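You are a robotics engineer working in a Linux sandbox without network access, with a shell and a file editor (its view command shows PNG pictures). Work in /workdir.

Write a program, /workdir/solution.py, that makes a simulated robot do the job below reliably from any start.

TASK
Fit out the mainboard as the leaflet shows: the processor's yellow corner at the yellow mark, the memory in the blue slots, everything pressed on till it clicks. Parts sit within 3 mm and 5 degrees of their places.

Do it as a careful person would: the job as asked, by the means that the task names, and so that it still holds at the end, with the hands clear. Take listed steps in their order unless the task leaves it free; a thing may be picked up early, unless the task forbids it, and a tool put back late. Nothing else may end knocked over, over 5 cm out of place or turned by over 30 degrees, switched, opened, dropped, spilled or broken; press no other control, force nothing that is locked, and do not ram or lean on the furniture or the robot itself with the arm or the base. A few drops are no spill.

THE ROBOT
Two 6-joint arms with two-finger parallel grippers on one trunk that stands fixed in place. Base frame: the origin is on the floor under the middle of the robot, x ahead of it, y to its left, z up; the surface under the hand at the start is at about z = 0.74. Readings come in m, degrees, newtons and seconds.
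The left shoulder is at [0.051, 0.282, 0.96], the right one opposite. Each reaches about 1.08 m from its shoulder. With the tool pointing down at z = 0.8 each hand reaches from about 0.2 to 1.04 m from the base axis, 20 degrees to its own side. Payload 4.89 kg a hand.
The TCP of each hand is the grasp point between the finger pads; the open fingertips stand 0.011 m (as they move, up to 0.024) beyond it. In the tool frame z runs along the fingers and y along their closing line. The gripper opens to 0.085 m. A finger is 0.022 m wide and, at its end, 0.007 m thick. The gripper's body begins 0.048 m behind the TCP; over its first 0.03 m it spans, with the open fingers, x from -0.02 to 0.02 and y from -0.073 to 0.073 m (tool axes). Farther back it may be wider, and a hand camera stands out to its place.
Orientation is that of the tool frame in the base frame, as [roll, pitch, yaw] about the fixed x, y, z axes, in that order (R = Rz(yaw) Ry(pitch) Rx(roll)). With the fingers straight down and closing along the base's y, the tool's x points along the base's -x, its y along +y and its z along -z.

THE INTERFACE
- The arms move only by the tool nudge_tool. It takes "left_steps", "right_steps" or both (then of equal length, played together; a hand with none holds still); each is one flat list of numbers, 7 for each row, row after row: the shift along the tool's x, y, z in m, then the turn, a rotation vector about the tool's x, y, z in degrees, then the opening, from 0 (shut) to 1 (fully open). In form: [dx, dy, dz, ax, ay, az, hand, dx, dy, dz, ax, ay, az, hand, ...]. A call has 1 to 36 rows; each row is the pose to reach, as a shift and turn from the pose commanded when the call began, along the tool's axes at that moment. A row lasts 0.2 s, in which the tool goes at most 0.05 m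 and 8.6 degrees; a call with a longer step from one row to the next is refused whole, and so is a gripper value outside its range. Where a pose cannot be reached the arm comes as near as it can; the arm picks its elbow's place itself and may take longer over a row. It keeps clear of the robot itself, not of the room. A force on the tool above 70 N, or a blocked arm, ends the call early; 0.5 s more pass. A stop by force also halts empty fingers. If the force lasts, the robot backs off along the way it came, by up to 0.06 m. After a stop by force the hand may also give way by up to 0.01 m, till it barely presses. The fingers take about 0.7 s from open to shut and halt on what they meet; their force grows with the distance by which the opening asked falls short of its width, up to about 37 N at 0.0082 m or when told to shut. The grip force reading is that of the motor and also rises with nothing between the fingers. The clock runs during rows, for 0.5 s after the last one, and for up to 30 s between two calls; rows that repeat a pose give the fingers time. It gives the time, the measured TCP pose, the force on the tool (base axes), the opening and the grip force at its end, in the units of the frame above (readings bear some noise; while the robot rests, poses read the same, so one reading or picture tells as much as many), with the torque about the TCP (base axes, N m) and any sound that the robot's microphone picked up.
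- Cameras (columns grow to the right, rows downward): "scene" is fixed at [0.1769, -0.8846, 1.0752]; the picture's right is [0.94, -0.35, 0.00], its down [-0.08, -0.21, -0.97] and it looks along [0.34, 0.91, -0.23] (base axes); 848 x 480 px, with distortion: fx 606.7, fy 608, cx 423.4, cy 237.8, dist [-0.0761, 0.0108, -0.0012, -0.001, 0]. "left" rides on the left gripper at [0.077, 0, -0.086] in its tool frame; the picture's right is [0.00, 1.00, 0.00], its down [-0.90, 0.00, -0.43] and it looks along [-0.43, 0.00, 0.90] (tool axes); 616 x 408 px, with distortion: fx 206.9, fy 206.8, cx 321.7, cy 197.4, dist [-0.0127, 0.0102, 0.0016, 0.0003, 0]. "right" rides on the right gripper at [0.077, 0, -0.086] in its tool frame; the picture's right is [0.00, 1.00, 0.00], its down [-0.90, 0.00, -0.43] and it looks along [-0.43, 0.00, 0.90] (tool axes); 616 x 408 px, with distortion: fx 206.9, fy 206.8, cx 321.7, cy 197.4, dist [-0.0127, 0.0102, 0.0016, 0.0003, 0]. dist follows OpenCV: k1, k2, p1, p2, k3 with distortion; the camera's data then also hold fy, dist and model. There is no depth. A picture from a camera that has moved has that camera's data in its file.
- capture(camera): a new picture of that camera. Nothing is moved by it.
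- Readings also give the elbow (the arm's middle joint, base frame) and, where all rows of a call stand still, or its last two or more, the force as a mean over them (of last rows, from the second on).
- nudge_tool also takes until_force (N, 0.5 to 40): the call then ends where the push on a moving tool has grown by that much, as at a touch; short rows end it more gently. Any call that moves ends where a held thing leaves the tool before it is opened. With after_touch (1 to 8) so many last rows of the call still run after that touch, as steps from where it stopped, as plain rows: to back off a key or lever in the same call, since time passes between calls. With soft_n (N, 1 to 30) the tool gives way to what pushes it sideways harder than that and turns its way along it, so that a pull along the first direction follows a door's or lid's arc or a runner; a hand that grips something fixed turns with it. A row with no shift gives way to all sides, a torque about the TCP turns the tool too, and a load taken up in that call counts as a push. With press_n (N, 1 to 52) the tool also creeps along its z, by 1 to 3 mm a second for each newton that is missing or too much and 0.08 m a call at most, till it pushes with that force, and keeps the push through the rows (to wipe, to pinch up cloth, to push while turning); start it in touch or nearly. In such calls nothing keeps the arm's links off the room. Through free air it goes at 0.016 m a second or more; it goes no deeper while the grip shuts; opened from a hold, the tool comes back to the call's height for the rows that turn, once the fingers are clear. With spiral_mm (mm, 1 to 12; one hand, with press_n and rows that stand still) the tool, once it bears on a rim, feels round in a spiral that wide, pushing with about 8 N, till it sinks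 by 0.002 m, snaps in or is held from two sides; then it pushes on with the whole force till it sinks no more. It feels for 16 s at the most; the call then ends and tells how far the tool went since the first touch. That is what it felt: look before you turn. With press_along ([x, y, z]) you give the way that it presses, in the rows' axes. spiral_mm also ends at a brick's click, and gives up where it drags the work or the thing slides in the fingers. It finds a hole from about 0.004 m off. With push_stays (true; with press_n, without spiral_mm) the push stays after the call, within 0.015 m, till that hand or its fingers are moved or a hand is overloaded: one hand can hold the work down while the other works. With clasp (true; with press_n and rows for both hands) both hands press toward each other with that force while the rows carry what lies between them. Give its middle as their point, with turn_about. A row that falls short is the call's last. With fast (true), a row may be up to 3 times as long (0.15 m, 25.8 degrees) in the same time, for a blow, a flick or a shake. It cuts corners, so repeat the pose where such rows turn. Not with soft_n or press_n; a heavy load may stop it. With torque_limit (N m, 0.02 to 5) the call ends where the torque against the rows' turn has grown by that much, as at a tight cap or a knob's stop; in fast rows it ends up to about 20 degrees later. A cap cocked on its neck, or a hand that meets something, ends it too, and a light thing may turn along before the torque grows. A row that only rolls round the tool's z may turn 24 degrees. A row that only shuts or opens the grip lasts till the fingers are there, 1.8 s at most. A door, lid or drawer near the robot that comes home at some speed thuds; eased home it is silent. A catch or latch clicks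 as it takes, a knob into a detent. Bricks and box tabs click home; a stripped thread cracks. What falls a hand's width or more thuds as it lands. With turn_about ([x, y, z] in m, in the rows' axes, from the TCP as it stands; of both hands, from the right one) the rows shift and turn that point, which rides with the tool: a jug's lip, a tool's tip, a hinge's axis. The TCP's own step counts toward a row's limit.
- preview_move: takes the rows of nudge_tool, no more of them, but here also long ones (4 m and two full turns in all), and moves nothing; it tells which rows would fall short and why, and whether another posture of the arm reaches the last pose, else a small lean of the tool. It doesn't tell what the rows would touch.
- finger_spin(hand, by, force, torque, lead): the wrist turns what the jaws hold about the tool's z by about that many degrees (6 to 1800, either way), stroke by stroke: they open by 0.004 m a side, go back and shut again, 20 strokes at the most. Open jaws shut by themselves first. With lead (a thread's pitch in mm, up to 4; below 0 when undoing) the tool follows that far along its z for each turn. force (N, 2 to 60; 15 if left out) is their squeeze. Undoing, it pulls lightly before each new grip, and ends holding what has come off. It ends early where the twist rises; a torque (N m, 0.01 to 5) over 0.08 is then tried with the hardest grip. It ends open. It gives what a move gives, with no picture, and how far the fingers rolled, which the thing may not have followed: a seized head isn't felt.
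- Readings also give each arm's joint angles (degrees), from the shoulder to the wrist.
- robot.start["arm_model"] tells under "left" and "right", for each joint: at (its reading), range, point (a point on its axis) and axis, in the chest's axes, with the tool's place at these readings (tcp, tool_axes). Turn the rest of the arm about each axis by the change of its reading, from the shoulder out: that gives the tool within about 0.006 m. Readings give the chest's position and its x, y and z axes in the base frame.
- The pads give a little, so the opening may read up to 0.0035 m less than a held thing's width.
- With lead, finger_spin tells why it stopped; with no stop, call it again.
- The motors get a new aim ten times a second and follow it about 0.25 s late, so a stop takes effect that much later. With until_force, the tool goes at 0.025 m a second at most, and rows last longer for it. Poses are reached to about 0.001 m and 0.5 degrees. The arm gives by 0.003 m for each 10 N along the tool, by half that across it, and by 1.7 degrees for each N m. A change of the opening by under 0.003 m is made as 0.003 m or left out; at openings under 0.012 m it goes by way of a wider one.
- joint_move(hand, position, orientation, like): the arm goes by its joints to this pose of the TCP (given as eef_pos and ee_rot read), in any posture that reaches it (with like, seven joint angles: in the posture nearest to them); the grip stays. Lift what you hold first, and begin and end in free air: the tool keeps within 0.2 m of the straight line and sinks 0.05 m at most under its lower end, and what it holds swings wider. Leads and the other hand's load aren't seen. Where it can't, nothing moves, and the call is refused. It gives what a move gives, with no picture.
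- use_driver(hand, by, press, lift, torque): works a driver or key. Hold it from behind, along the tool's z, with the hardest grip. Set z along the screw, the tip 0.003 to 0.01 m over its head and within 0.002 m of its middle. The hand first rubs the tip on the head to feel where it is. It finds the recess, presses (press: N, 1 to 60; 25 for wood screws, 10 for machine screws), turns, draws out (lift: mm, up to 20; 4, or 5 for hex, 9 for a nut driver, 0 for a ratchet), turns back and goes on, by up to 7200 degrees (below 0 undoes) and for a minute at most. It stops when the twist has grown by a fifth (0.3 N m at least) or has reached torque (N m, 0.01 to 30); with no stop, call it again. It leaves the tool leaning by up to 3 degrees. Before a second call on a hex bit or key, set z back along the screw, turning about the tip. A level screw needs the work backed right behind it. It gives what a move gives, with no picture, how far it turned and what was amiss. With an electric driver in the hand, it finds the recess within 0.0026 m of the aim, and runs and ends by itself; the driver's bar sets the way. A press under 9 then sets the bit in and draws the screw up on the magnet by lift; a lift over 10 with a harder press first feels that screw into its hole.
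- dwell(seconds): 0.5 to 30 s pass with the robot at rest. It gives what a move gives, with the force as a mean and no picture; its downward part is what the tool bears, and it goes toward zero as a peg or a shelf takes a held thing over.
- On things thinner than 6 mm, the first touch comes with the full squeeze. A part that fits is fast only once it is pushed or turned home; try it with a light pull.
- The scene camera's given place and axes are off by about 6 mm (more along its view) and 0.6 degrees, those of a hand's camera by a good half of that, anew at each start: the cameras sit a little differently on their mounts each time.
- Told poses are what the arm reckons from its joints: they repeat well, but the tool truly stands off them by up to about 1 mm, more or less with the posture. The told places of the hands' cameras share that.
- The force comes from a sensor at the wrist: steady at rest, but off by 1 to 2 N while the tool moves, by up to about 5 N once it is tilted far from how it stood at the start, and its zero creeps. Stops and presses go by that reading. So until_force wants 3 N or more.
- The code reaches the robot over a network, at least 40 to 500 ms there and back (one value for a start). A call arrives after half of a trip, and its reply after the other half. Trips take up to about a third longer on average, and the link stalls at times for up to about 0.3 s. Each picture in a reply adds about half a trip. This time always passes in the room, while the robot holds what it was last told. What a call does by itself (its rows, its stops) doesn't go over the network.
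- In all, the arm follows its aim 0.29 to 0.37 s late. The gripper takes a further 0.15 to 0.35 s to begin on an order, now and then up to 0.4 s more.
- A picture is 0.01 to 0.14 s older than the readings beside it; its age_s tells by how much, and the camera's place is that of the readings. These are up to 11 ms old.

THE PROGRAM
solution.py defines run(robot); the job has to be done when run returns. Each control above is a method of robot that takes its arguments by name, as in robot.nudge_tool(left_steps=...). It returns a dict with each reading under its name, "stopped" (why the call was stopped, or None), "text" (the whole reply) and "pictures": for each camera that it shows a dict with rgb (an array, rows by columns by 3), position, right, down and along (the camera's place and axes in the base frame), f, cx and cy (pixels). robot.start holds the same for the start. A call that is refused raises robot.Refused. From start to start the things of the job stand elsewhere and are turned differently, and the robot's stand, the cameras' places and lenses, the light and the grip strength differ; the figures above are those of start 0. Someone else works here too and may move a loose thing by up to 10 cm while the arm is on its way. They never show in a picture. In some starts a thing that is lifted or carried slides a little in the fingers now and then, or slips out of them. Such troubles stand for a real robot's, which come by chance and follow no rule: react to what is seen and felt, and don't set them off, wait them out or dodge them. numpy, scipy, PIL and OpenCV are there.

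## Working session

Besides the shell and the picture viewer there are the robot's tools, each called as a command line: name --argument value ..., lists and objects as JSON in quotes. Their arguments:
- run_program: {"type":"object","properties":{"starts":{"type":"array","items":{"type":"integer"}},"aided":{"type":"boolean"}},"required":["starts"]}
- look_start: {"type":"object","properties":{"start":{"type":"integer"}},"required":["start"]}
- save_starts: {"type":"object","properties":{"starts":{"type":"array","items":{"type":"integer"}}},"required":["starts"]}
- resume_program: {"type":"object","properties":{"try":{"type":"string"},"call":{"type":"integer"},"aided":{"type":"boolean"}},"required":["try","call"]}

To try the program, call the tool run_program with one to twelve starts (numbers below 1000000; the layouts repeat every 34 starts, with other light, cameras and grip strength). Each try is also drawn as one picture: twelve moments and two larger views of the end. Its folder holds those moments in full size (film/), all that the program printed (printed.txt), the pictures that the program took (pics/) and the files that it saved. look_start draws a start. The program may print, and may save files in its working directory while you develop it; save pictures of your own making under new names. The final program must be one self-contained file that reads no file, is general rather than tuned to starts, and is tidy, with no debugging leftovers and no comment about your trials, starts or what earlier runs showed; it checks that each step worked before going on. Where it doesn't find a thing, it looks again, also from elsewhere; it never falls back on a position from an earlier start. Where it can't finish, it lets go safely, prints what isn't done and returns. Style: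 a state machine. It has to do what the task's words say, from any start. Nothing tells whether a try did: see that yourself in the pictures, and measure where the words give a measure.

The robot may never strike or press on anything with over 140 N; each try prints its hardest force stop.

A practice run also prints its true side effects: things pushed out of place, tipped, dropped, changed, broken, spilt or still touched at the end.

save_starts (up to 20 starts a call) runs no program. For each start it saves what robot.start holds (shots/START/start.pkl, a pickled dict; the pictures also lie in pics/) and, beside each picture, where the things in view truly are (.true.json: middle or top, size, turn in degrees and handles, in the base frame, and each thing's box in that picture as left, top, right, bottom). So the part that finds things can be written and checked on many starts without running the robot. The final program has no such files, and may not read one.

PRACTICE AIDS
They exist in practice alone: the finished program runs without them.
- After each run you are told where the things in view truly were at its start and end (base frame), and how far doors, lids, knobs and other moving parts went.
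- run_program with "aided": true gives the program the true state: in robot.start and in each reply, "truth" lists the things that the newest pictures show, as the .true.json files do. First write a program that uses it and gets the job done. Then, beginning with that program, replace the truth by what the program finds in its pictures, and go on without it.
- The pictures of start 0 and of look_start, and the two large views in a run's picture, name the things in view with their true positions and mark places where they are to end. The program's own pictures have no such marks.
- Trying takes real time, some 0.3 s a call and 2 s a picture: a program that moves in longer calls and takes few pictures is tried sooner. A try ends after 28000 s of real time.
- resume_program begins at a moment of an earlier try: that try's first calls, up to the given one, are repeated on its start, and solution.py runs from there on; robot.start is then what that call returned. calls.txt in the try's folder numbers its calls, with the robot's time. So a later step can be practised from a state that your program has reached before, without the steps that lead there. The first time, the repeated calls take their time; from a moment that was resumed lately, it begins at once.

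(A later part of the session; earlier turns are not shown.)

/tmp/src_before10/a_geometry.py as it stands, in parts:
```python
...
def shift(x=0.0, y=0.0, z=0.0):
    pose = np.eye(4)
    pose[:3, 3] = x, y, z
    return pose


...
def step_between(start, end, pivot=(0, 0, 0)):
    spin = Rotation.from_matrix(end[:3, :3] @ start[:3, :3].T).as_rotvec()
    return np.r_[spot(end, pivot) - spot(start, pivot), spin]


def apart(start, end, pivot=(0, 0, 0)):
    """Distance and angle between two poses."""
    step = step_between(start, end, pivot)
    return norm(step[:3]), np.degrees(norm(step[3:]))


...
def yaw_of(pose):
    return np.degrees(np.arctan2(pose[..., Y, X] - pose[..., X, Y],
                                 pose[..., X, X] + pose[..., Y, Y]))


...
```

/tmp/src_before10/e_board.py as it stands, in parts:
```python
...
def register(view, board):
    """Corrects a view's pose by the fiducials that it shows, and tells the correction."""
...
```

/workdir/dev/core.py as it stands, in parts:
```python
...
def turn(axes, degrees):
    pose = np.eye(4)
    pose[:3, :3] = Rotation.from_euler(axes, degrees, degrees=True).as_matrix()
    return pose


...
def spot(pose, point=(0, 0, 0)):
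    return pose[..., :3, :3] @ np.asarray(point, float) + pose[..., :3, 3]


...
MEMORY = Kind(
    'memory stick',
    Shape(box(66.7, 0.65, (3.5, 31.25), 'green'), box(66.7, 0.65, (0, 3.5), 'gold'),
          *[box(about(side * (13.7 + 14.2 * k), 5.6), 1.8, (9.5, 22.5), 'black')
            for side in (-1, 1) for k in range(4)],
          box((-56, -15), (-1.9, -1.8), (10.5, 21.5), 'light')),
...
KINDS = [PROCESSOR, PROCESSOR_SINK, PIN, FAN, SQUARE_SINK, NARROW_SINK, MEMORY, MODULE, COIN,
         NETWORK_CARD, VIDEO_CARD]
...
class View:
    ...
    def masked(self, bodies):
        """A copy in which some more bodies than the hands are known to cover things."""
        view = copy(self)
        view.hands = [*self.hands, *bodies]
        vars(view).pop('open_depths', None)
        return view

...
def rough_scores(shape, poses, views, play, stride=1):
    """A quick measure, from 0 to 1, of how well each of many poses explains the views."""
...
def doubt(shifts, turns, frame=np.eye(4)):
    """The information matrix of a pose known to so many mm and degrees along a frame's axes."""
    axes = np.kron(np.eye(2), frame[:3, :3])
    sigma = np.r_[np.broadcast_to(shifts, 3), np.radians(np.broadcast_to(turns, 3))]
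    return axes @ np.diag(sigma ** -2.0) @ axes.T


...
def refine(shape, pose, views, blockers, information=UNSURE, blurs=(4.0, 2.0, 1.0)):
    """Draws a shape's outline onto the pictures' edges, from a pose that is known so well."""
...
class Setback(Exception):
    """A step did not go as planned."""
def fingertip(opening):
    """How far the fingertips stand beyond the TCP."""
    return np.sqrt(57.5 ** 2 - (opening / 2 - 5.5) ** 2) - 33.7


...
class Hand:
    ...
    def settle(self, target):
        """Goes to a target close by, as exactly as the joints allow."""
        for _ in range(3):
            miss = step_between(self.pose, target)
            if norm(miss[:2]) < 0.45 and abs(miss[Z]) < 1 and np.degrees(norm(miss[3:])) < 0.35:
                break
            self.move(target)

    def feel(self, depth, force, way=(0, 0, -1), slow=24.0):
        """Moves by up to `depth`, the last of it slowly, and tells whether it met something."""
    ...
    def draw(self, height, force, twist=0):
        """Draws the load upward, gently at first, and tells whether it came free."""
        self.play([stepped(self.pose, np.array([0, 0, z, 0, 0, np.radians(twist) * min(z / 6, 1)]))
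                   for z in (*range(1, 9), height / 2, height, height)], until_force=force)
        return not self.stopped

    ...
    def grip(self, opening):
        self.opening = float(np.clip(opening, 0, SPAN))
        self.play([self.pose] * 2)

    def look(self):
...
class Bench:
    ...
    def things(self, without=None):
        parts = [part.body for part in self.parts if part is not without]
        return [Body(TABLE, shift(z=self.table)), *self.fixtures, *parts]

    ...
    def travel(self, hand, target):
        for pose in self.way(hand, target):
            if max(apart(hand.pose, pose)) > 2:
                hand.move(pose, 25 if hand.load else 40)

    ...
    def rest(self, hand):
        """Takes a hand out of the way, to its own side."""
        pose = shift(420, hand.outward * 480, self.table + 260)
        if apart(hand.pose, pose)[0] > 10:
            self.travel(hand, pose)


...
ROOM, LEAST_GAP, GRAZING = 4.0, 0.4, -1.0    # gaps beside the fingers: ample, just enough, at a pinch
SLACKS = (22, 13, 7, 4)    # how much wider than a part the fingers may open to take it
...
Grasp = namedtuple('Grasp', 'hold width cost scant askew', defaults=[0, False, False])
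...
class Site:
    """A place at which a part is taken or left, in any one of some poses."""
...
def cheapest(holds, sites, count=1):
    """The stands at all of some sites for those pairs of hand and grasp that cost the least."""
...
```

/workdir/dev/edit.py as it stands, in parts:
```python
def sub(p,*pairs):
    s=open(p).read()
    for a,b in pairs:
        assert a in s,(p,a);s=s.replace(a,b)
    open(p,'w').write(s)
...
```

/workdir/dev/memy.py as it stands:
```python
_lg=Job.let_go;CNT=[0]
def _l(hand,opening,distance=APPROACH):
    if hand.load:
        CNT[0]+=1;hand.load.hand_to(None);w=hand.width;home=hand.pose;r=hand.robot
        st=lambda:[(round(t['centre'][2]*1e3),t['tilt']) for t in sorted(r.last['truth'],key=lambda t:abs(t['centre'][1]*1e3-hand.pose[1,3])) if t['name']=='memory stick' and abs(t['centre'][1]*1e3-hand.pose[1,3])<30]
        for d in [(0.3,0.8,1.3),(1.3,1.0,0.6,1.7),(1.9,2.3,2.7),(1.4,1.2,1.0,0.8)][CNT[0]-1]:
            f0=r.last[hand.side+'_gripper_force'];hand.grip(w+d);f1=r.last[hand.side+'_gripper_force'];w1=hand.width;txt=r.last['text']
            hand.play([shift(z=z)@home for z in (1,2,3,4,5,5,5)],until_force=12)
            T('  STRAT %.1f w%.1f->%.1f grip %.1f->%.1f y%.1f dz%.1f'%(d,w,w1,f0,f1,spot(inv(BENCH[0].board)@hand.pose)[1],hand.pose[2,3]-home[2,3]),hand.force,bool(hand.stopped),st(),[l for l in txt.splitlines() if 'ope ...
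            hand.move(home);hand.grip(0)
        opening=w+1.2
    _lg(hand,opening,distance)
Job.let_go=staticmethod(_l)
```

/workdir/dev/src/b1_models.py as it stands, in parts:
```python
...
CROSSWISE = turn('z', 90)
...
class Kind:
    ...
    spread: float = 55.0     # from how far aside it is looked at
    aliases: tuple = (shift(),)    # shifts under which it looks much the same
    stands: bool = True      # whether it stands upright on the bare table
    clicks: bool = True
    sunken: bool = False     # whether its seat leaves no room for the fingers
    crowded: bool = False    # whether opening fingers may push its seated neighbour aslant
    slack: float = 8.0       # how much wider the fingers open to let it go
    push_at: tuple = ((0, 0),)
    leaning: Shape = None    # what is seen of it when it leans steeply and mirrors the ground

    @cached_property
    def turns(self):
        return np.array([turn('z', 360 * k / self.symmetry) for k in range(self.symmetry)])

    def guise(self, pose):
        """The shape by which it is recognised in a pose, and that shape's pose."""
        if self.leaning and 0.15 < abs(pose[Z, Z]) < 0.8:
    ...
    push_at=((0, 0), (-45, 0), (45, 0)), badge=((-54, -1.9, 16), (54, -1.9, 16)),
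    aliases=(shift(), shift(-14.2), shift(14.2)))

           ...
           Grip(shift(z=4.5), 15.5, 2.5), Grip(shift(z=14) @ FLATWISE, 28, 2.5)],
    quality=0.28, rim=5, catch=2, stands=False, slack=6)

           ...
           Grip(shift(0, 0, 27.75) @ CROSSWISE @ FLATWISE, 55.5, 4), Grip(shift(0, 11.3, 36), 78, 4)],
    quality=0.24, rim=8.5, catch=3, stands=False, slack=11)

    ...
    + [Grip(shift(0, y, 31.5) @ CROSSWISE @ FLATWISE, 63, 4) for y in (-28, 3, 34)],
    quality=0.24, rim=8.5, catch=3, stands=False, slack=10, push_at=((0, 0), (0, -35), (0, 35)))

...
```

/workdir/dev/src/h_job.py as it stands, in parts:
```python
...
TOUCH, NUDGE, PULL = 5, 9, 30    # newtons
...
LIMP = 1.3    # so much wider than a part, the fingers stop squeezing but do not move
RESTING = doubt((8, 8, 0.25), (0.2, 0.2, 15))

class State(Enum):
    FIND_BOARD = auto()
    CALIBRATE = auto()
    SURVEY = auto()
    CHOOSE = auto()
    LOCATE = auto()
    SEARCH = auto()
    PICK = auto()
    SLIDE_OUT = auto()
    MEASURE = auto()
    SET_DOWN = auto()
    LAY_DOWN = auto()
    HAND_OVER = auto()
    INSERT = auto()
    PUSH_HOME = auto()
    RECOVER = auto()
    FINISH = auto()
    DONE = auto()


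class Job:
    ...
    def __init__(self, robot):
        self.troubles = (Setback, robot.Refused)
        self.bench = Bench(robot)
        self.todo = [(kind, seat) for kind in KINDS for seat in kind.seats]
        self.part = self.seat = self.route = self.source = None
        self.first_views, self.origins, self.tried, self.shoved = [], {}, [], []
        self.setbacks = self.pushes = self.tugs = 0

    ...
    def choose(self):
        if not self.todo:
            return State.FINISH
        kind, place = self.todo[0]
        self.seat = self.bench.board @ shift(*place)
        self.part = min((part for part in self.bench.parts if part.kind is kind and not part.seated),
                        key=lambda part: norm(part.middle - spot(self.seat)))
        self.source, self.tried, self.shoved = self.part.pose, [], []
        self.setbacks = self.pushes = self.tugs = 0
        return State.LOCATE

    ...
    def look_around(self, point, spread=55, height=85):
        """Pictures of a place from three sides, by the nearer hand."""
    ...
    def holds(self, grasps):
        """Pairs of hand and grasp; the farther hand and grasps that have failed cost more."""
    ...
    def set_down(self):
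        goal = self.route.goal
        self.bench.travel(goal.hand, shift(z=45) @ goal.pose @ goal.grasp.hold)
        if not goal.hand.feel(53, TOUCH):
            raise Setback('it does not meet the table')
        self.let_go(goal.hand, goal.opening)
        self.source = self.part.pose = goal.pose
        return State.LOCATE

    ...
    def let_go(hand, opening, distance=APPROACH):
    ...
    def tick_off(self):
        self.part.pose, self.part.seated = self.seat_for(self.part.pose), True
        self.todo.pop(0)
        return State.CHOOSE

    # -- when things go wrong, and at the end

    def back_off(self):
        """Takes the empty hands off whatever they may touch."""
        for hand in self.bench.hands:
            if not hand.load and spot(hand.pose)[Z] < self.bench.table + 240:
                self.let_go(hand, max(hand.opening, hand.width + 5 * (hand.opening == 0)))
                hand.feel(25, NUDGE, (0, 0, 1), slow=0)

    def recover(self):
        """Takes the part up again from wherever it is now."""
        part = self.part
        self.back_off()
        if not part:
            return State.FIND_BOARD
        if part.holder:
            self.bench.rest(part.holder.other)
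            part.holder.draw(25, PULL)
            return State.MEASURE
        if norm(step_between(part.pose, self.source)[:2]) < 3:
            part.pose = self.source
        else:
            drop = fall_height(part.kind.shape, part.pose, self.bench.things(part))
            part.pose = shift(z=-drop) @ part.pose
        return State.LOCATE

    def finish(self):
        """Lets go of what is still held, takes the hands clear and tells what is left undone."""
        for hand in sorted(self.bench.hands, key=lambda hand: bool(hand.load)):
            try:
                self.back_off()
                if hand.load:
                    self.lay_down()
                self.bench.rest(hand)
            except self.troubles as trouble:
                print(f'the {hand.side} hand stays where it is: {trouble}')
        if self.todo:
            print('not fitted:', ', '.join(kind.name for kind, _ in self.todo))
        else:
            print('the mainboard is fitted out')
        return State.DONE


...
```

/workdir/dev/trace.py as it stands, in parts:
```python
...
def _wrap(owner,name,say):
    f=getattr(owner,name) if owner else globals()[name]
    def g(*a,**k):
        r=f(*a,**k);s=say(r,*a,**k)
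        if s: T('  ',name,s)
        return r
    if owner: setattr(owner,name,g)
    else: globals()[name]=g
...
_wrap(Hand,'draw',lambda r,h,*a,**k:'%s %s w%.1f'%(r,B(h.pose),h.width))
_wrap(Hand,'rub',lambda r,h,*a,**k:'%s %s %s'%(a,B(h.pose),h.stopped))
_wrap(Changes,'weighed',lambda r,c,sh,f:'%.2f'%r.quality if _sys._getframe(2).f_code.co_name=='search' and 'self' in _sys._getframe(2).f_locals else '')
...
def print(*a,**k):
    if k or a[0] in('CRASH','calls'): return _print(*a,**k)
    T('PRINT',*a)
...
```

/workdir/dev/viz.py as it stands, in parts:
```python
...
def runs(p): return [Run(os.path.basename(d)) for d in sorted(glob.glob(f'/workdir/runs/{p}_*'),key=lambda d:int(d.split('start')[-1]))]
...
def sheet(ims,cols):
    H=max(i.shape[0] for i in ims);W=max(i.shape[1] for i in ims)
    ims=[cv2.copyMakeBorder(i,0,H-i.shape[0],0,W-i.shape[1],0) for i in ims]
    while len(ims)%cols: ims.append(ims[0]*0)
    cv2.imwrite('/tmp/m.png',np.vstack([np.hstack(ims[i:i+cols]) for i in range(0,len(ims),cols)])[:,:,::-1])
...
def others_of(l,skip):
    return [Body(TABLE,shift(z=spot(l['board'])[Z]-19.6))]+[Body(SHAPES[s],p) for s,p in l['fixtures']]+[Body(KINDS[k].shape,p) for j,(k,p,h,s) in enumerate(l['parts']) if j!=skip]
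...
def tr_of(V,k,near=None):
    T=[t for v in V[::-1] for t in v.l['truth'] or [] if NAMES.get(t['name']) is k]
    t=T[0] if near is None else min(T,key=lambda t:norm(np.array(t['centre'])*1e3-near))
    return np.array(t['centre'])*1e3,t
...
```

```bash
cd /workdir/dev; cat src/c1_vision.py
```

```text
# ----------------------------------------------------------------------------------- vision

Fit = namedtuple('Fit', 'pose quality')
quality = attrgetter('quality')


def camera_pose(picture):
    pose = shift(*np.multiply(picture['position'], 1000))
    axes = np.column_stack([picture[name] for name in ('right', 'down', 'along')])
    pose[:3, :3] = Rotation.from_matrix(axes).as_matrix()
    return pose


def evenly_sharp(rgb):
    """Smooths a picture's grain, and sharpens it by as much as its edges are soft."""
    grey = rgb.mean(2)
    edges = cv2.Canny(grey.astype(np.uint8), 60, 120) > 0
    crisp, soft = (np.hypot(cv2.Sobel(image, -1, 1, 0), cv2.Sobel(image, -1, 0, 1))[edges] + 1
                   for image in (grey, cv2.GaussianBlur(grey, (0, 0), 1.2)))
    amount = np.interp(np.median([*crisp / soft, 2]), (1.45, 1.7, 2.05), (1.6, 0.7, 0.1))
    rgb = cv2.GaussianBlur(rgb, (0, 0), 0.6)
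    return rgb + np.float32(amount) * (rgb - cv2.GaussianBlur(rgb, (0, 0), 1.2))


class View:
    """An undistorted, white-balanced picture, where it was taken from, and the hands in it."""

    def __init__(self, picture, pose, gains, hands):
        self.focal = float(picture['f'])
        self.centre = np.array([picture['cx'], picture['cy']], float)
        ideal = np.array([[self.focal, 0, picture['cx']], [0, self.focal, picture['cy']], [0, 0, 1]])
        lens = ideal.copy()
        lens[1, 1] = picture.get('fy', self.focal)
        rgb = np.asarray(picture['rgb'], np.float32)
        self.size = np.array(rgb.shape[1::-1])
        maps = cv2.initUndistortRectifyMap(lens, np.array(picture.get('dist', [0] * 5), float),
                                           None, ideal, rgb.shape[1::-1], cv2.CV_32FC1)
        self.rgb = cv2.remap(evenly_sharp(rgb) * np.float32(gains), *maps, cv2.INTER_CUBIC,
                             borderMode=cv2.BORDER_REPLICATE)
        self.pose, self.hands = pose, hands

    def masked(self, bodies):
        """A copy in which some more bodies than the hands are known to cover things."""
        view = copy(self)
        view.hands = [*self.hands, *bodies]
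        vars(view).pop('open_depths', None)
        return view

    @property
    def eye(self):
        return spot(self.pose)

    def pixels(self, local):
        """Pixel positions of points given in the camera's frame."""
        return self.centre + self.focal * local[..., :2] / np.maximum(local[..., 2:], 1.0)

    def project(self, points):
        return self.pixels(carry(inv(self.pose), points))

    def rays(self, pixels):
        return np.c_[(pixels - self.centre) / self.focal, np.ones(len(pixels))] @ self.pose[:3, :3].T

    def on_level(self, pixels, z):
        rays = self.rays(pixels)
        return self.eye + rays * (z - self.eye[Z]) / np.minimum(rays[:, 2:], -0.01)

    def grain(self, points):
        """The size of a pixel at some points."""
        return np.maximum((points - self.eye) @ self.pose[:3, Z], 20.0) / self.focal

    @cached_property
    def edge_distance(self):
        edges = cv2.Canny(np.clip(self.rgb, 0, 255).astype(np.uint8), 30, 60)
        return cv2.distanceTransform(255 - edges, cv2.DIST_L2, 3)

    @cached_property
    def open_depths(self):
        """A coarse map of how deep the view reaches before something covers it."""
        columns, rows = np.meshgrid(*(np.arange(2, n + 2, 4) for n in self.size))
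        rays = self.rays(np.c_[columns.ravel(), rows.ravel()])
        reach = sight(self.eye, self.eye + 600 * rays, self.hands)
        return (reach / norm(rays, axis=1)).reshape(rows.shape)

    def framed(self, pixels):
        return np.all((pixels > 3) & (pixels < self.size - 4), -1)

    def shows(self, pixels, depths=600):
        cell = np.clip(pixels, 0, self.size - 1).astype(int) >> 2
        return self.framed(pixels) & (depths < self.open_depths[cell[..., 1], cell[..., 0]] + 3)

    def colours(self, pixels):
        flat = np.clip(pixels, -9, 9999).astype(np.float32).reshape(len(pixels), -1, 2)
        found = cv2.remap(self.rgb, flat, None, cv2.INTER_LINEAR, borderMode=cv2.BORDER_REPLICATE)
        return found.reshape(pixels.shape[:-1] + (3,))

    @cached_property
    def specks(self):
        """Pixel positions of the small bright components on green circuit board."""
        red = self.rgb[..., 0]
        blob = cv2.GaussianBlur(red, (0, 0), 0.8) - cv2.GaussianBlur(red, (0, 0), 2.4)
        ground = cv2.medianBlur(np.clip(self.rgb, 0, 255).astype(np.uint8), 9).astype(int)
        green = ground[..., 1] > np.maximum(ground[..., 0] + 12, ground[..., 2] + 8)
        green = cv2.erode(green.astype(np.uint8), np.ones((5, 5)), borderValue=0)
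        v, u = np.nonzero((blob == cv2.dilate(blob, np.ones((5, 5)))) & (blob > 9) & (green > 0))
        return np.c_[u + summit(blob[v, u - 1], blob[v, u], blob[v, u + 1]),
                     v + summit(blob[v - 1, u], blob[v, u], blob[v + 1, u])]


def summit(before, peak, after):
    """Where the parabola through three neighbouring samples has its top."""
    return np.clip((after - before) / np.maximum(2 * (2 * peak - before - after), 1e-6), -0.5, 0.5)


def contrast(first, second):
    return norm(first - second, axis=-1) / (norm(first + second, axis=-1) / 2 + 40)


def edge_likeness(inside, outside, inner, outer):
    """How well the colours on the two sides of edges fit the tones expected there."""
    same = likeness(outside, inner) * (inner < TONE['grey'])
    beyond = np.where(outer == TONE['other'], 1 - 0.6 * same, likeness(outside, outer))
    return likeness(inside, inner) * (0.3 + 0.7 * beyond)


def all_round(weights, normals):
    """Weights of outline points, summed up and marked down if they lie to one side only."""
    total = weights.sum(-1)
    lean = np.einsum('...i,...ij->...j', weights, normals) / (total[..., None] + 1e-6) - normals.mean(-2)
    return total * (1 - 0.7 * np.minimum(np.sum(lean ** 2, -1), 1))


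def rough_scores(shape, poses, views, play, stride=1):
    """A quick measure, from 0 to 1, of how well each of many poses explains the views."""
    if len(poses) > 1000 * stride:
        return np.concatenate([rough_scores(shape, half, views, play, stride)
                               for half in np.array_split(poses, 2)])
    directions, columns = shape.aspects
    columns = [column[:, ::stride] for column in columns]
    faces, edges, weight = np.zeros((3, len(poses)))
    for view in views:
        local = inv(view.pose) @ poses
        middle = spot(local, shape.middle)
        seen = np.flatnonzero(view.shows(view.pixels(middle), middle[:, Z] - shape.radius))
        if not len(seen):
            continue
        local, middle = local[seen], middle[seen]
        aspect = np.argmin(np.einsum('ni,nij->nj', middle, local[:, :3, :3]) @ directions.T, 1)
        points, across, inner, outer, surface, tones = (column[aspect] for column in columns)
        gap = across * np.maximum(1.3 * middle[:, Z] / view.focal, play)[:, None, None]
        probes = carry(local, np.hstack([points + gap, points - gap, surface]))
        pixels, own = view.pixels(probes), slice(inner.shape[1], None)
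        outside, inside, face = np.split(view.colours(pixels), 3, 1)
        outlined, shown = np.split(view.shows(pixels[:, own], probes[:, own, Z]), 2, 1)
        sharp = np.minimum(contrast(inside, outside) / 0.35, 1) * outlined
        faces[seen] += np.mean(likeness(face, tones) * shown, 1)
        edges[seen] += all_round(sharp * edge_likeness(inside, outside, inner, outer),
                                 across @ local[:, :2, :3].transpose(0, 2, 1)) / inner.shape[1]
        weight[seen] += shown.mean(1)
    weight = np.maximum(weight, min(len(views), 2) * 0.9)
    return faces / weight * (0.2 + 0.8 * edges / weight)


def climb(shape, poses, views, spread, rounds=14, brood=24):
    """Improves each pose by random shifts, and turns about its own axes, that shrink round by round."""
    random = np.random.default_rng(0)
    rows = np.arange(len(poses))
    for scale in np.geomspace(1, 0.15, rounds):
        steps = random.normal(size=(len(poses), brood, 6)) * spread * scale
        steps *= random.random(steps.shape) < 0.6
        steps[:, 0], steps[:, 1:, 3:] = 0, steps[:, 1:, 3:] @ poses[:, :3, :3].transpose(0, 2, 1)
        trials = stepped(poses[:, None], steps, shape.middle)
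        scores = rough_scores(shape, trials.reshape(-1, 4, 4), views, spread[X] * scale)
        scores = scores.reshape(len(poses), brood)
        poses = trials[rows, scores.argmax(1)]
    return poses, scores.max(1)


class EdgeSearch:
    """A shape's outline in one view, with the picture's edges that lie across each point."""

    OFFSETS = np.arange(-18, 19) * 0.5

    def __init__(self, view, shape, pose, blockers):
        self.view = view
        grain = view.grain(spot(pose, shape.middle))
        line = shape.outline(spot(inv(pose), view.eye), 0.9 * grain)
        sides = [carry(pose, line.points + way * grain * line.across) for way in (-2.5, 2.5)]
        pixels = view.project(carry(pose, line.points))
        covered = hidden(view.eye, np.vstack(sides), [*blockers, *view.hands]).reshape(2, -1)
        keep = view.framed(pixels) & ~covered.any(0)
        self.points, self.pixels = line.points[keep], pixels[keep]
        self.share = keep.sum() / max(len(keep), 1)
        if not keep.any():
            return
        along = unit(np.cross(carry(pose, self.points) - view.eye, (sides[1] - sides[0])[keep]))
        tangent = unit(view.project(carry(pose, self.points) + along) - self.pixels)
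        self.normals = np.c_[tangent[:, 1], -tangent[:, 0]]
        track = self.pixels[:, None] + self.normals[:, None] * self.OFFSETS[:, None]
        left, right = (view.colours(track + way * tangent[:, None]) for way in (-0.7, 0.7))
        colour = (left + right) / 2
        slope = norm(colour[:, 3:-1] - colour[:, 1:-3], axis=-1)
        before, slope, after = slope[:, :-2], slope[:, 1:-1], slope[:, 2:]
        self.places = self.OFFSETS[3:-3] + 0.5 * summit(before, slope, after)
        step = contrast(colour[:, 4:-2], colour[:, 2:-4]) - 0.7 * contrast(left, right)[:, 3:-3]
        fitting = edge_likeness(colour[:, :-6], colour[:, 6:],
                                line.inner[keep, None], line.outer[keep, None])
        self.merits = ((slope >= before) & (slope > after)) * np.clip(step / 0.12 - 0.12, 0, 1)
        self.merits = self.merits * (0.1 + 0.9 * fitting)

    def pull(self, pose, pivot, blur):
        """Jacobian, pixel misses and weights of the outline points under a pose."""
        world = carry(pose, self.points)
        local = carry(inv(self.view.pose), world)
        now = np.sum((self.view.pixels(local) - self.pixels) * self.normals, 1)
        misses = self.places - now[:, None]
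        weights = self.merits * np.exp(-0.5 * (misses / blur) ** 2)
        miss = np.sum(weights ** 2 * misses, 1) / (np.sum(weights ** 2, 1) + 1e-9)
        depth = local[:, 2:]
        slope = np.c_[self.normals, -np.sum(self.normals * local[:, :2] / depth, 1)]
        slope = slope * self.view.focal / depth @ self.view.pose[:3, :3].T
        return np.c_[slope, np.cross(world - spot(pose, pivot), slope)], miss, weights.max(1)


def doubt(shifts, turns, frame=np.eye(4)):
    """The information matrix of a pose known to so many mm and degrees along a frame's axes."""
    axes = np.kron(np.eye(2), frame[:3, :3])
    sigma = np.r_[np.broadcast_to(shifts, 3), np.radians(np.broadcast_to(turns, 3))]
    return axes @ np.diag(sigma ** -2.0) @ axes.T


UNSURE = doubt(8, 15)


def refine(shape, pose, views, blockers, information=UNSURE, blurs=(4.0, 2.0, 1.0)):
    """Draws a shape's outline onto the pictures' edges, from a pose that is known so well."""
    expected = pose
    for blur in blurs:
        searches = [EdgeSearch(view, shape, pose, blockers) for view in views]
        searches = [search for search in searches if len(search.points)]
        if not searches:
            return Fit(pose, 0.0)
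        for width in blur * np.array([1, 1, 0.85, 0.7, 0.7]):
            pulls = [search.pull(pose, shape.middle, width) for search in searches]
            slopes, misses, weights = (np.concatenate(column) for column in zip(*pulls))
            weighted = slopes.T * weights / max(width, 1.0) ** 2
            total = weighted @ slopes + information
            drift = step_between(pose, expected, shape.middle)
            pose = stepped(pose, np.linalg.solve(total, weighted @ misses + information @ drift),
                           shape.middle)
    agreement = [colour_agreement(shape, pose, search.view, blockers) for search in searches]
    shown = min(sum(search.share for search in searches) / min(len(views), 2), 1)
    support = sum(all_round(pull[2], search.normals) for pull, search in zip(pulls, searches))
    return Fit(pose, support / (len(weights) + 8) * np.sqrt(shown)
               * np.mean(np.concatenate(agreement + [[0.5]])))


def colour_agreement(shape, pose, view, blockers):
    """How well the picture's colours fit at those surface points that the view shows."""
    points, tones = shape.surface(spot(inv(pose), view.eye), 16)
    points = carry(pose, points)
    pixels = view.project(points)
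    keep = view.framed(pixels) & ~hidden(view.eye, points, [*blockers, *view.hands])
    return likeness(view.colours(pixels[keep]), tones[keep]) if keep.any() else np.zeros(0)
```

```bash
cd /workdir/dev; grep -n "def register" -A22 src/e_board.py; ./py <<'EOF'
for p in ('024','026'):
  for R in runs(p):
    V=R.tag('end')
    if not V: continue
    l=V[-1].l;b=l['board']
    for v in V: register(v,b)
    out=[]
    for j,(k,P,h,s) in enumerate(l['parts']):
        if KINDS[k] is not MEMORY or not s: continue
        oth=others_of(l,j);c,t=tr_of(V,MEMORY,spot(P,MEMORY.shape.middle))
        A=np.arange(-12,13);t0=time.time()
        q=np.array([refine(MEMORY.shape,P@turn('x',a),V,oth,doubt(0.05,0.05),(1,)).quality for a in A])
        r=rough_scores(MEMORY.shape,np.array([P@turn('x',a) for a in A]),[v.masked(oth[1:]) for v in V],0.5)
        out.append('%d(%+.1f): %d q%.2f/%.2f r%d'%(t['tilt'],spot(P)[1]-c[1],A[q.argmax()],q.max(),q[12],A[r.argmax()]))
    print(p,R.name,' | '.join(out),'%.1fs'%(time.time()-t0))
EOF
```

```text
57:def register(view, board):
58-    """Corrects a view's pose by the fiducials that it shows, and tells the correction."""
59-    points, pixels = match_fiducials(view, board, 5)
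60-
61-    def misses(step):
62-        return view.pixels(carry(inv(stepped(view.pose, step)) @ board, points)) - pixels
63-
64-    given = view.pose
65-    view.pose = stepped(given, solve(misses, np.array([0.7] * 3 + [0.002] * 3)))
66-    return view.pose @ inv(given)
67-
68-
024 141 9(-1.6): -7 q0.20/0.11 r-3 | 1(+0.4): -1 q0.23/0.21 r3 | 5(+1.4): 4 q0.26/0.21 r-1 | 0(+0.4): 0 q0.20/0.20 r-4 0.5s
024 144 10(-2.2): -8 q0.17/0.07 r-4 | 1(-0.2): -4 q0.18/0.08 r-1 | 10(+2.8): 7 q0.16/0.07 r7 | 0(+0.8): 0 q0.18/0.18 r-2 0.5s
024 147 9(-1.2): -7 q0.21/0.09 r-2 | 0(+0.8): 0 q0.20/0.20 r3 | 11(+2.8): 9 q0.20/0.04 r8 | 1(+0.8): 1 q0.21/0.20 r-2 0.5s
026 141 1(+0.5): 0 q0.27/0.27 r2 | 0(+0.5): 1 q0.22/0.20 r12 | 2(-0.5): -3 q0.32/0.21 r-4 | 1(+0.5): 1 q0.20/0.18 r0 0.5s
026 142 0(-0.3): 0 q0.23/0.23 r2 | 0(-0.3): 1 q0.22/0.18 r4 | 0(-0.3): 0 q0.25/0.25 r-1 | 1(+0.7): 2 q0.15/0.12 r0 0.5s
026 144 2(-0.0): 0 q0.22/0.22 r1 | 2(-0.0): -3 q0.18/0.10 r0 | 0(+1.0): 1 q0.28/0.27 r-3 | 2(+1.0): 0 q0.21/0.21 r-3 0.4s
026 147 0(+0.7): 2 q0.24/0.21 r1 | 2(+0.7): -2 q0.23/0.20 r0 | 0(+0.7): -1 q0.26/0.25 r-2 | 2(-0.3): -2 q0.21/0.18 r-4 0.5s
```

```bash
cd /workdir/dev; python3 - <<'EOF'
from edit import *
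sub('src/b1_models.py',
("    leaning: Shape = None ","    crest: np.ndarray = None    # the top edge, along this frame's x, of one that has play in its slot\n    leaning: Shape = None "),
("    aliases=(shift(), shift(-14.2), shift(14.2)))","    aliases=(shift(), shift(-14.2), shift(14.2)), crest=shift(z=31.25))"),
("catch=2, stands=False, slack=6)","catch=2, stands=False, slack=6, crest=shift(z=28) @ CROSSWISE)"),
("stands=False, slack=11)","stands=False, slack=11, crest=shift(z=55.5) @ CROSSWISE)"),
("push_at=((0, 0), (0, -35), (0, 35)))","push_at=((0, 0), (0, -35), (0, 35)),\n    crest=shift(z=63) @ CROSSWISE)"))
sub('src/h_job.py',
("    RECOVER = auto()\n","    REVIEW = auto()\n    STRAIGHTEN = auto()\n    RECOVER = auto()\n"),
("        self.first_views, self.origins, self.tried, self.shoved = [], {}, [], []\n",
 "        self.first_views, self.origins, self.tried, self.shoved, self.unreviewed = [], {}, [], [], []\n"),
("""        if not self.todo:
            return State.FINISH
        kind, place""","""        self.tried, self.shoved = [], []
        self.setbacks = self.pushes = self.tugs = 0
        if not self.todo:
            return State.REVIEW if self.unreviewed else State.FINISH
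        kind, place"""),
("""        self.source, self.tried, self.shoved = self.part.pose, [], []
        self.setbacks = self.pushes = self.tugs = 0
""","""        self.source = self.part.pose
"""),
("""        self.todo.pop(0)
        return State.CHOOSE
""",'''        self.todo.pop(0)
        if self.part.kind.crest is not None:
            self.unreviewed.append(self.part)
        return State.CHOOSE

    # -- looking it all over

    def review(self):
        """Looks whether a seated part that has play in its slot has come to lean."""
        part = self.part = self.unreviewed[0]
        views, others = self.look_around(part.middle, 40), self.bench.things(part)
        for view in views:
            register(view, self.bench.board)
        axis = 'y' if abs(yaw_of(part.kind.crest)) > 45 else 'x'
        fit = max((refine(part.kind.shape, part.pose @ turn(axis, angle), views, others, FIXED, (1,))
                   for angle in range(-12, 13)), key=quality)
        if apart(fit.pose, part.pose)[1] > LEAN + self.pushes / 2:
            self.source = fit.pose
            return State.STRAIGHTEN
        self.unreviewed.pop(0)
        return State.CHOOSE

    def straighten(self):
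        """Pinches the top edge of the leaning part and draws it upright."""
        part, bench = self.part, self.bench
        upright = part.pose @ part.kind.crest
        offset = shift(*step_between(upright, self.source @ part.kind.crest)[:3])
        pinches = [Grasp(turn('z', flip) @ shift(z=fingertip(3) - 4.5), 3) for flip in (0, 180)]
        site = Site([offset @ upright], SLACKS[2:], bench.things(part), GRAZING)
        self.pushes += 1
        for (_, hand, grasp, _, opening), in cheapest(self.holds(pinches), [site]):
            bench.rest(hand.other)
            hand.opening = opening
            bench.travel(hand, shift(z=25) @ offset @ upright @ grasp.hold)
            home = inv(register(hand.look(), bench.board)) @ upright @ grasp.hold
            hand.settle(shift(z=12) @ offset @ home)
            if hand.feel(12, TOUCH):
                break
            hand.grip(0)
            hand.settle(home)
            self.let_go(hand, hand.width + 6)
            return State.REVIEW
        raise Setback('it leans, and the fingers do not get around its top')
'''),
("""        if not part:
            return State.FIND_BOARD
""","""        if not part:
            return State.FIND_BOARD
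        if part.seated:
            return State.REVIEW
"""),
("""        else:
            print('the mainboard is fitted out')""","""        elif self.unreviewed:
            print('not seen to stand upright:', ', '.join(part.kind.name for part in self.unreviewed))
        else:
            print('the mainboard is fitted out')"""),
("RESTING = doubt((8, 8, 0.25), (0.2, 0.2, 15))","RESTING, FIXED = doubt((8, 8, 0.25), (0.2, 0.2, 15)), doubt(0.05, 0.05)"))
sub('trace.py',
("_wrap(Hand,'rub'","_wrap(Job,'review',lambda r,J:'LEAN %s %s'%(J.part.kind.name,r.name))\n_wrap(Hand,'rub'"))
EOF
echo "LIMP=2.5" > memy.py; python3 build.py harness.py trace.py memx.py memy.py; grep -n "^def apart" -A8 src/a_geometry.py; grep -n "^def step_between" -A8 src/a_geometry.py
```

```text
63:def apart(start, end, pivot=(0, 0, 0)):
64-    """Distance and angle between two poses."""
65-    step = step_between(start, end, pivot)
66-    return norm(step[:3]), np.degrees(norm(step[3:]))
67-
68-
69-def unit(vectors):
70-    return vectors / (norm(vectors, axis=-1, keepdims=True) + 1e-12)
71-
58:def step_between(start, end, pivot=(0, 0, 0)):
59-    spin = Rotation.from_matrix(end[:3, :3] @ start[:3, :3].T).as_rotvec()
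60-    return np.r_[spot(end, pivot) - spot(start, pivot), spin]
61-
62-
63-def apart(start, end, pivot=(0, 0, 0)):
64-    """Distance and angle between two poses."""
65-    step = step_between(start, end, pivot)
66-    return norm(step[:3]), np.degrees(norm(step[3:]))
```

run_program --starts '[144,147,143]' --aided true

```text
start 144: the program crashed; ended at 365 s after 178 calls; force stops 0; side effects: none; picture: runs/027_start144/film.png
truly, at the start (base frame, m): processor middle [0.408, -0.204, 0.756], turned -79.0 degrees; processor heat sink middle [0.52, -0.197, 0.758], turned -91.0 degrees; coin cell middle [0.412, -0.256, 0.756], turned -86.0 degrees; push pin middle [0.523, -0.325, 0.762], turned -90.0 degrees; push pin middle [0.563, -0.325, 0.762], turned -90.0 degrees; push pin middle [0.603, -0.325, 0.762], turned -90.0 degrees; push pin middle [0.643, -0.325, 0.762], turned -90.0 degrees; cooler fan middle [0.632, -0.186, 0.747], turned 163.0 degrees; memory stick middle [0.623, 0.319, 0.76], turned -90.0 degrees; memory stick middle [0.623, 0.283, 0.76], turned -90.0 degrees; memory stick middle [0.623, 0.247, 0.76], turned -90.0 degrees; memory stick middle [0.623, 0.211, 0.76], turned -90.0 degrees; red video card middle [0.474, 0.273, 0.784], turned -90.0 degrees; blue network card middle [0.416, 0.285, 0.784], turned -90.0 degrees; security module middle [0.418, 0.197, 0.757], turned -90.0 degrees; narrow heat sink middle [0.386, -0.015, 0.752], turned 40.0 degrees
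truly, at the end (base frame, m): processor middle [0.408, -0.204, 0.756], turned -79.0 degrees; processor heat sink middle [0.52, -0.197, 0.758], turned -91.0 degrees; coin cell middle [0.412, -0.256, 0.756], turned -86.0 degrees; push pin middle [0.523, -0.325, 0.762], turned -90.0 degrees; push pin middle [0.563, -0.325, 0.762], turned -90.0 degrees; push pin middle [0.603, -0.325, 0.762], turned -90.0 degrees; push pin middle [0.643, -0.325, 0.762], turned -90.0 degrees; cooler fan middle [0.632, -0.186, 0.747], turned 163.0 degrees; memory stick middle [0.605, 0.101, 0.778], turned -90.0 degrees; memory stick middle [0.605, 0.08, 0.778], turned -90.0 degrees; memory stick middle [0.605, -0.081, 0.778], turned -90.0 degrees; memory stick middle [0.605, -0.061, 0.778], turned -90.0 degrees; red video card middle [0.474, 0.273, 0.784], turned -90.0 degrees; blue network card middle [0.416, 0.285, 0.784], turned -90.0 degrees; security module middle [0.418, 0.197, 0.757], turned -90.0 degrees; narrow heat sink middle [0.386, -0.015, 0.752], turned 40.0 degrees
CRASH NameError("name 'LEAN' is not defined")
calls 176 time 360.2
Traceback (most recent call last):
  File "solution.py", line 2451, in run
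    J.bench.travel(h,J.bench.board@shift(-20,y,130));h.look()
    ~~~~~~~~~~~~~~^^^^^^^^^^^^^^^^^^^^^^^^^^^^^^^^^^
  File "solution.py", line 1500, in travel
    for pose in self.way(hand, target):
                ~~~~~~~~^^^^^^^^^^^^^^
  File "solution.py", line 1497, in way
    raise Setback('no free way leads there')
<run_path>.Setback: no free way leads there

start 147: the program crashed; ended at 326 s after 170 calls; force stops 0; side effects: none; picture: runs/027_start147/film.png
truly, at the start (base frame, m): processor middle [0.513, -0.249, 0.756], turned -90.0 degrees; processor heat sink middle [0.726, -0.271, 0.758], turned -88.0 degrees; coin cell middle [0.511, -0.297, 0.751], turned -97.0 degrees; push pin middle [0.623, -0.375, 0.762], turned -90.0 degrees; push pin middle [0.663, -0.375, 0.762], turned -90.0 degrees; push pin middle [0.703, -0.375, 0.762], turned -90.0 degrees; push pin middle [0.743, -0.375, 0.762], turned -90.0 degrees; cooler fan middle [0.615, -0.277, 0.747], turned -105.0 degrees; memory stick middle [0.723, 0.269, 0.76], turned -90.0 degrees; memory stick middle [0.723, 0.233, 0.76], turned -90.0 degrees; memory stick middle [0.723, 0.197, 0.76], turned -90.0 degrees; memory stick middle [0.723, 0.161, 0.76], turned -90.0 degrees; red video card middle [0.574, 0.223, 0.784], turned -90.0 degrees; blue network card middle [0.516, 0.235, 0.784], turned -90.0 degrees; security module middle [0.518, 0.147, 0.757], turned -90.0 degrees; narrow heat sink middle [0.498, -0.103, 0.752], turned 132.0 degrees
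truly, at the end (base frame, m): processor middle [0.513, -0.249, 0.756], turned -90.0 degrees; processor heat sink middle [0.726, -0.271, 0.758], turned -88.0 degrees; coin cell middle [0.511, -0.297, 0.751], turned -97.0 degrees; push pin middle [0.623, -0.375, 0.762], turned -90.0 degrees; push pin middle [0.663, -0.375, 0.762], turned -90.0 degrees; push pin middle [0.703, -0.375, 0.762], turned -90.0 degrees; push pin middle [0.743, -0.375, 0.762], turned -90.0 degrees; cooler fan middle [0.615, -0.277, 0.747], turned -105.0 degrees; memory stick middle [0.705, 0.051, 0.778], turned -90.0 degrees; memory stick middle [0.705, 0.03, 0.778], turned -90.0 degrees; memory stick middle [0.705, -0.131, 0.778], turned -90.0 degrees; memory stick middle [0.705, -0.109, 0.778], turned -90.0 degrees; red video card middle [0.574, 0.223, 0.784], turned -90.0 degrees; blue network card middle [0.516, 0.235, 0.784], turned -90.0 degrees; security module middle [0.518, 0.147, 0.757], turned -90.0 degrees; narrow heat sink middle [0.498, -0.103, 0.752], turned 132.0 degrees
CRASH NameError("name 'LEAN' is not defined")
calls 168 time 321.0
Traceback (most recent call last):
  File "solution.py", line 2451, in run
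    J.bench.travel(h,J.bench.board@shift(-20,y,130));h.look()
    ~~~~~~~~~~~~~~^^^^^^^^^^^^^^^^^^^^^^^^^^^^^^^^^^
  File "solution.py", line 1500, in travel
    for pose in self.way(hand, target):
                ~~~~~~~~^^^^^^^^^^^^^^
  File "solution.py", line 1497, in way
    raise Setback('no free way leads there')
<run_path>.Setback: no free way leads there

start 143: the program crashed; ended at 439 s after 183 calls; force stops 0; side effects: none; picture: runs/027_start143/film.png
truly, at the start (base frame, m): processor middle [0.412, -0.149, 0.756], turned -88.0 degrees; processor heat sink middle [0.564, -0.155, 0.758], turned 4.0 degrees; coin cell middle [0.413, -0.209, 0.756], turned -90.0 degrees; push pin middle [0.523, -0.275, 0.762], turned -90.0 degrees; push pin middle [0.563, -0.275, 0.762], turned -90.0 degrees; push pin middle [0.603, -0.275, 0.762], turned -90.0 degrees; push pin middle [0.643, -0.275, 0.762], turned -90.0 degrees; cooler fan middle [0.418, -0.303, 0.747], turned 133.0 degrees; memory stick middle [0.623, 0.369, 0.76], turned -90.0 degrees; memory stick middle [0.623, 0.333, 0.76], turned -90.0 degrees; memory stick middle [0.623, 0.297, 0.76], turned -90.0 degrees; memory stick middle [0.623, 0.261, 0.76], turned -90.0 degrees; red video card middle [0.474, 0.323, 0.784], turned -90.0 degrees; blue network card middle [0.416, 0.335, 0.784], turned -90.0 degrees; security module middle [0.418, 0.247, 0.757], turned -90.0 degrees; narrow heat sink middle [0.363, 0.255, 0.752], turned 62.0 degrees
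truly, at the end (base frame, m): processor middle [0.412, -0.149, 0.756], turned -88.0 degrees; processor heat sink middle [0.564, -0.155, 0.758], turned 4.0 degrees; coin cell middle [0.413, -0.209, 0.756], turned -90.0 degrees; push pin middle [0.523, -0.275, 0.762], turned -90.0 degrees; push pin middle [0.563, -0.275, 0.762], turned -90.0 degrees; push pin middle [0.603, -0.275, 0.762], turned -90.0 degrees; push pin middle [0.643, -0.275, 0.762], turned -90.0 degrees; cooler fan middle [0.418, -0.303, 0.747], turned 133.0 degrees; memory stick middle [0.605, 0.151, 0.778], turned -90.0 degrees; memory stick middle [0.605, 0.13, 0.778], turned -90.0 degrees; memory stick middle [0.605, -0.031, 0.778], turned -90.0 degrees; memory stick middle [0.605, -0.011, 0.778], turned -90.0 degrees; red video card middle [0.474, 0.323, 0.784], turned -90.0 degrees; blue network card middle [0.416, 0.335, 0.784], turned -90.0 degrees; security module middle [0.418, 0.247, 0.757], turned -90.0 degrees; narrow heat sink middle [0.363, 0.255, 0.752], turned 62.0 degrees
CRASH NameError("name 'LEAN' is not defined")
calls 181 time 432.6
Traceback (most recent call last):
  File "solution.py", line 2451, in run
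    J.bench.travel(h,J.bench.board@shift(-20,y,130));h.look()
    ~~~~~~~~~~~~~~^^^^^^^^^^^^^^^^^^^^^^^^^^^^^^^^^^
  File "solution.py", line 1500, in travel
    for pose in self.way(hand, target):
                ~~~~~~~~^^^^^^^^^^^^^^
  File "solution.py", line 1497, in way
    raise Setback('no free way leads there')
<run_path>.Setback: no free way leads there
```

```bash
cd /workdir/dev; cat >> build.py <<'EOF'
import ast,builtins,symtable
def undefined(text):
    top=symtable.symtable(text,'s','exec');known={s.get_name() for s in top.get_symbols() if s.is_assigned() or s.is_imported() or s.is_namespace()}|set(dir(builtins))
    def walk(t):
        for s in t.get_symbols():
            if s.is_global() and s.is_referenced() and s.get_name() not in known: yield s.get_name()
        for c in t.get_children(): yield from walk(c)
    return set(walk(top))
if undefined(src): print('UNDEFINED',undefined(src))
EOF
python3 build.py; python3 - <<'EOF'
from edit import *
sub('src/h_job.py',("RESTING, FIXED =","LEAN = 3.4    # degrees; a seated part that leans more is straightened\nRESTING, FIXED ="))
EOF
./py <<'EOF'
ims=[]
for R in runs('027'):
    V=R.tag('review')
    l=V[-1].l;b=l['board']
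    for v in V: register(v,b)
    out=[]
    for j,(k,P,h,s) in enumerate(l['parts']):
        if KINDS[k] is not MEMORY or not s or P[1,3]>b[1,3]: continue
        oth=others_of(l,j);c,t=tr_of(V,MEMORY,spot(P,MEMORY.shape.middle))
        A=np.arange(-12,13);t0=time.time()
        q=np.array([refine(MEMORY.shape,P@turn('x',a),V,oth,doubt(0.05,0.05),(1,)).quality for a in A])
        print(R.name,'%d(%+.1f): %d'%(t['tilt'],spot(P)[1]-c[1],A[q.argmax()]),(q*100).astype(int))
    ims+=[draw(v,[],spot(b,(42,-80,15)),85,480) for v in V]
sheet(ims,3)
EOF
```

```text
UNDEFINED {'LEAN'}
143 7(-1.4): -6 [ 2  3  6  8  9 14 16 15 12 13 11  5  2  2  2  1  1  1  1  1  1  1  1  1  1]
143 1(-0.4): 1 [ 0  1  1  1  1  1  1  2  3  7  9 11 16 20 19 14 13 10  8  5  3  2  1  1  1]
144 5(-0.3): -4 [ 1  1  3  5  6  7  8 11 13 12  9  8  8  6  3  2  1  1  1  1  1  1  1  1  1]
144 0(+0.7): 0 [ 0  1  1  1  2  2  4  6  7  9 12 16 17 13  9  8  7  5  3  2  1  1  1  1  1]
147 10(-2.1): -9 [ 6 10 15 18 15 11 10  7  3  2  1  2  2  2  1  1  1  1  1  1  1  1  2  2  1]
147 0(+0.9): 1 [ 0  1  1  1  1  1  1  2  5  8 10 13 18 20 14 11  9  6  4  2  1  1  1  1  1]
```

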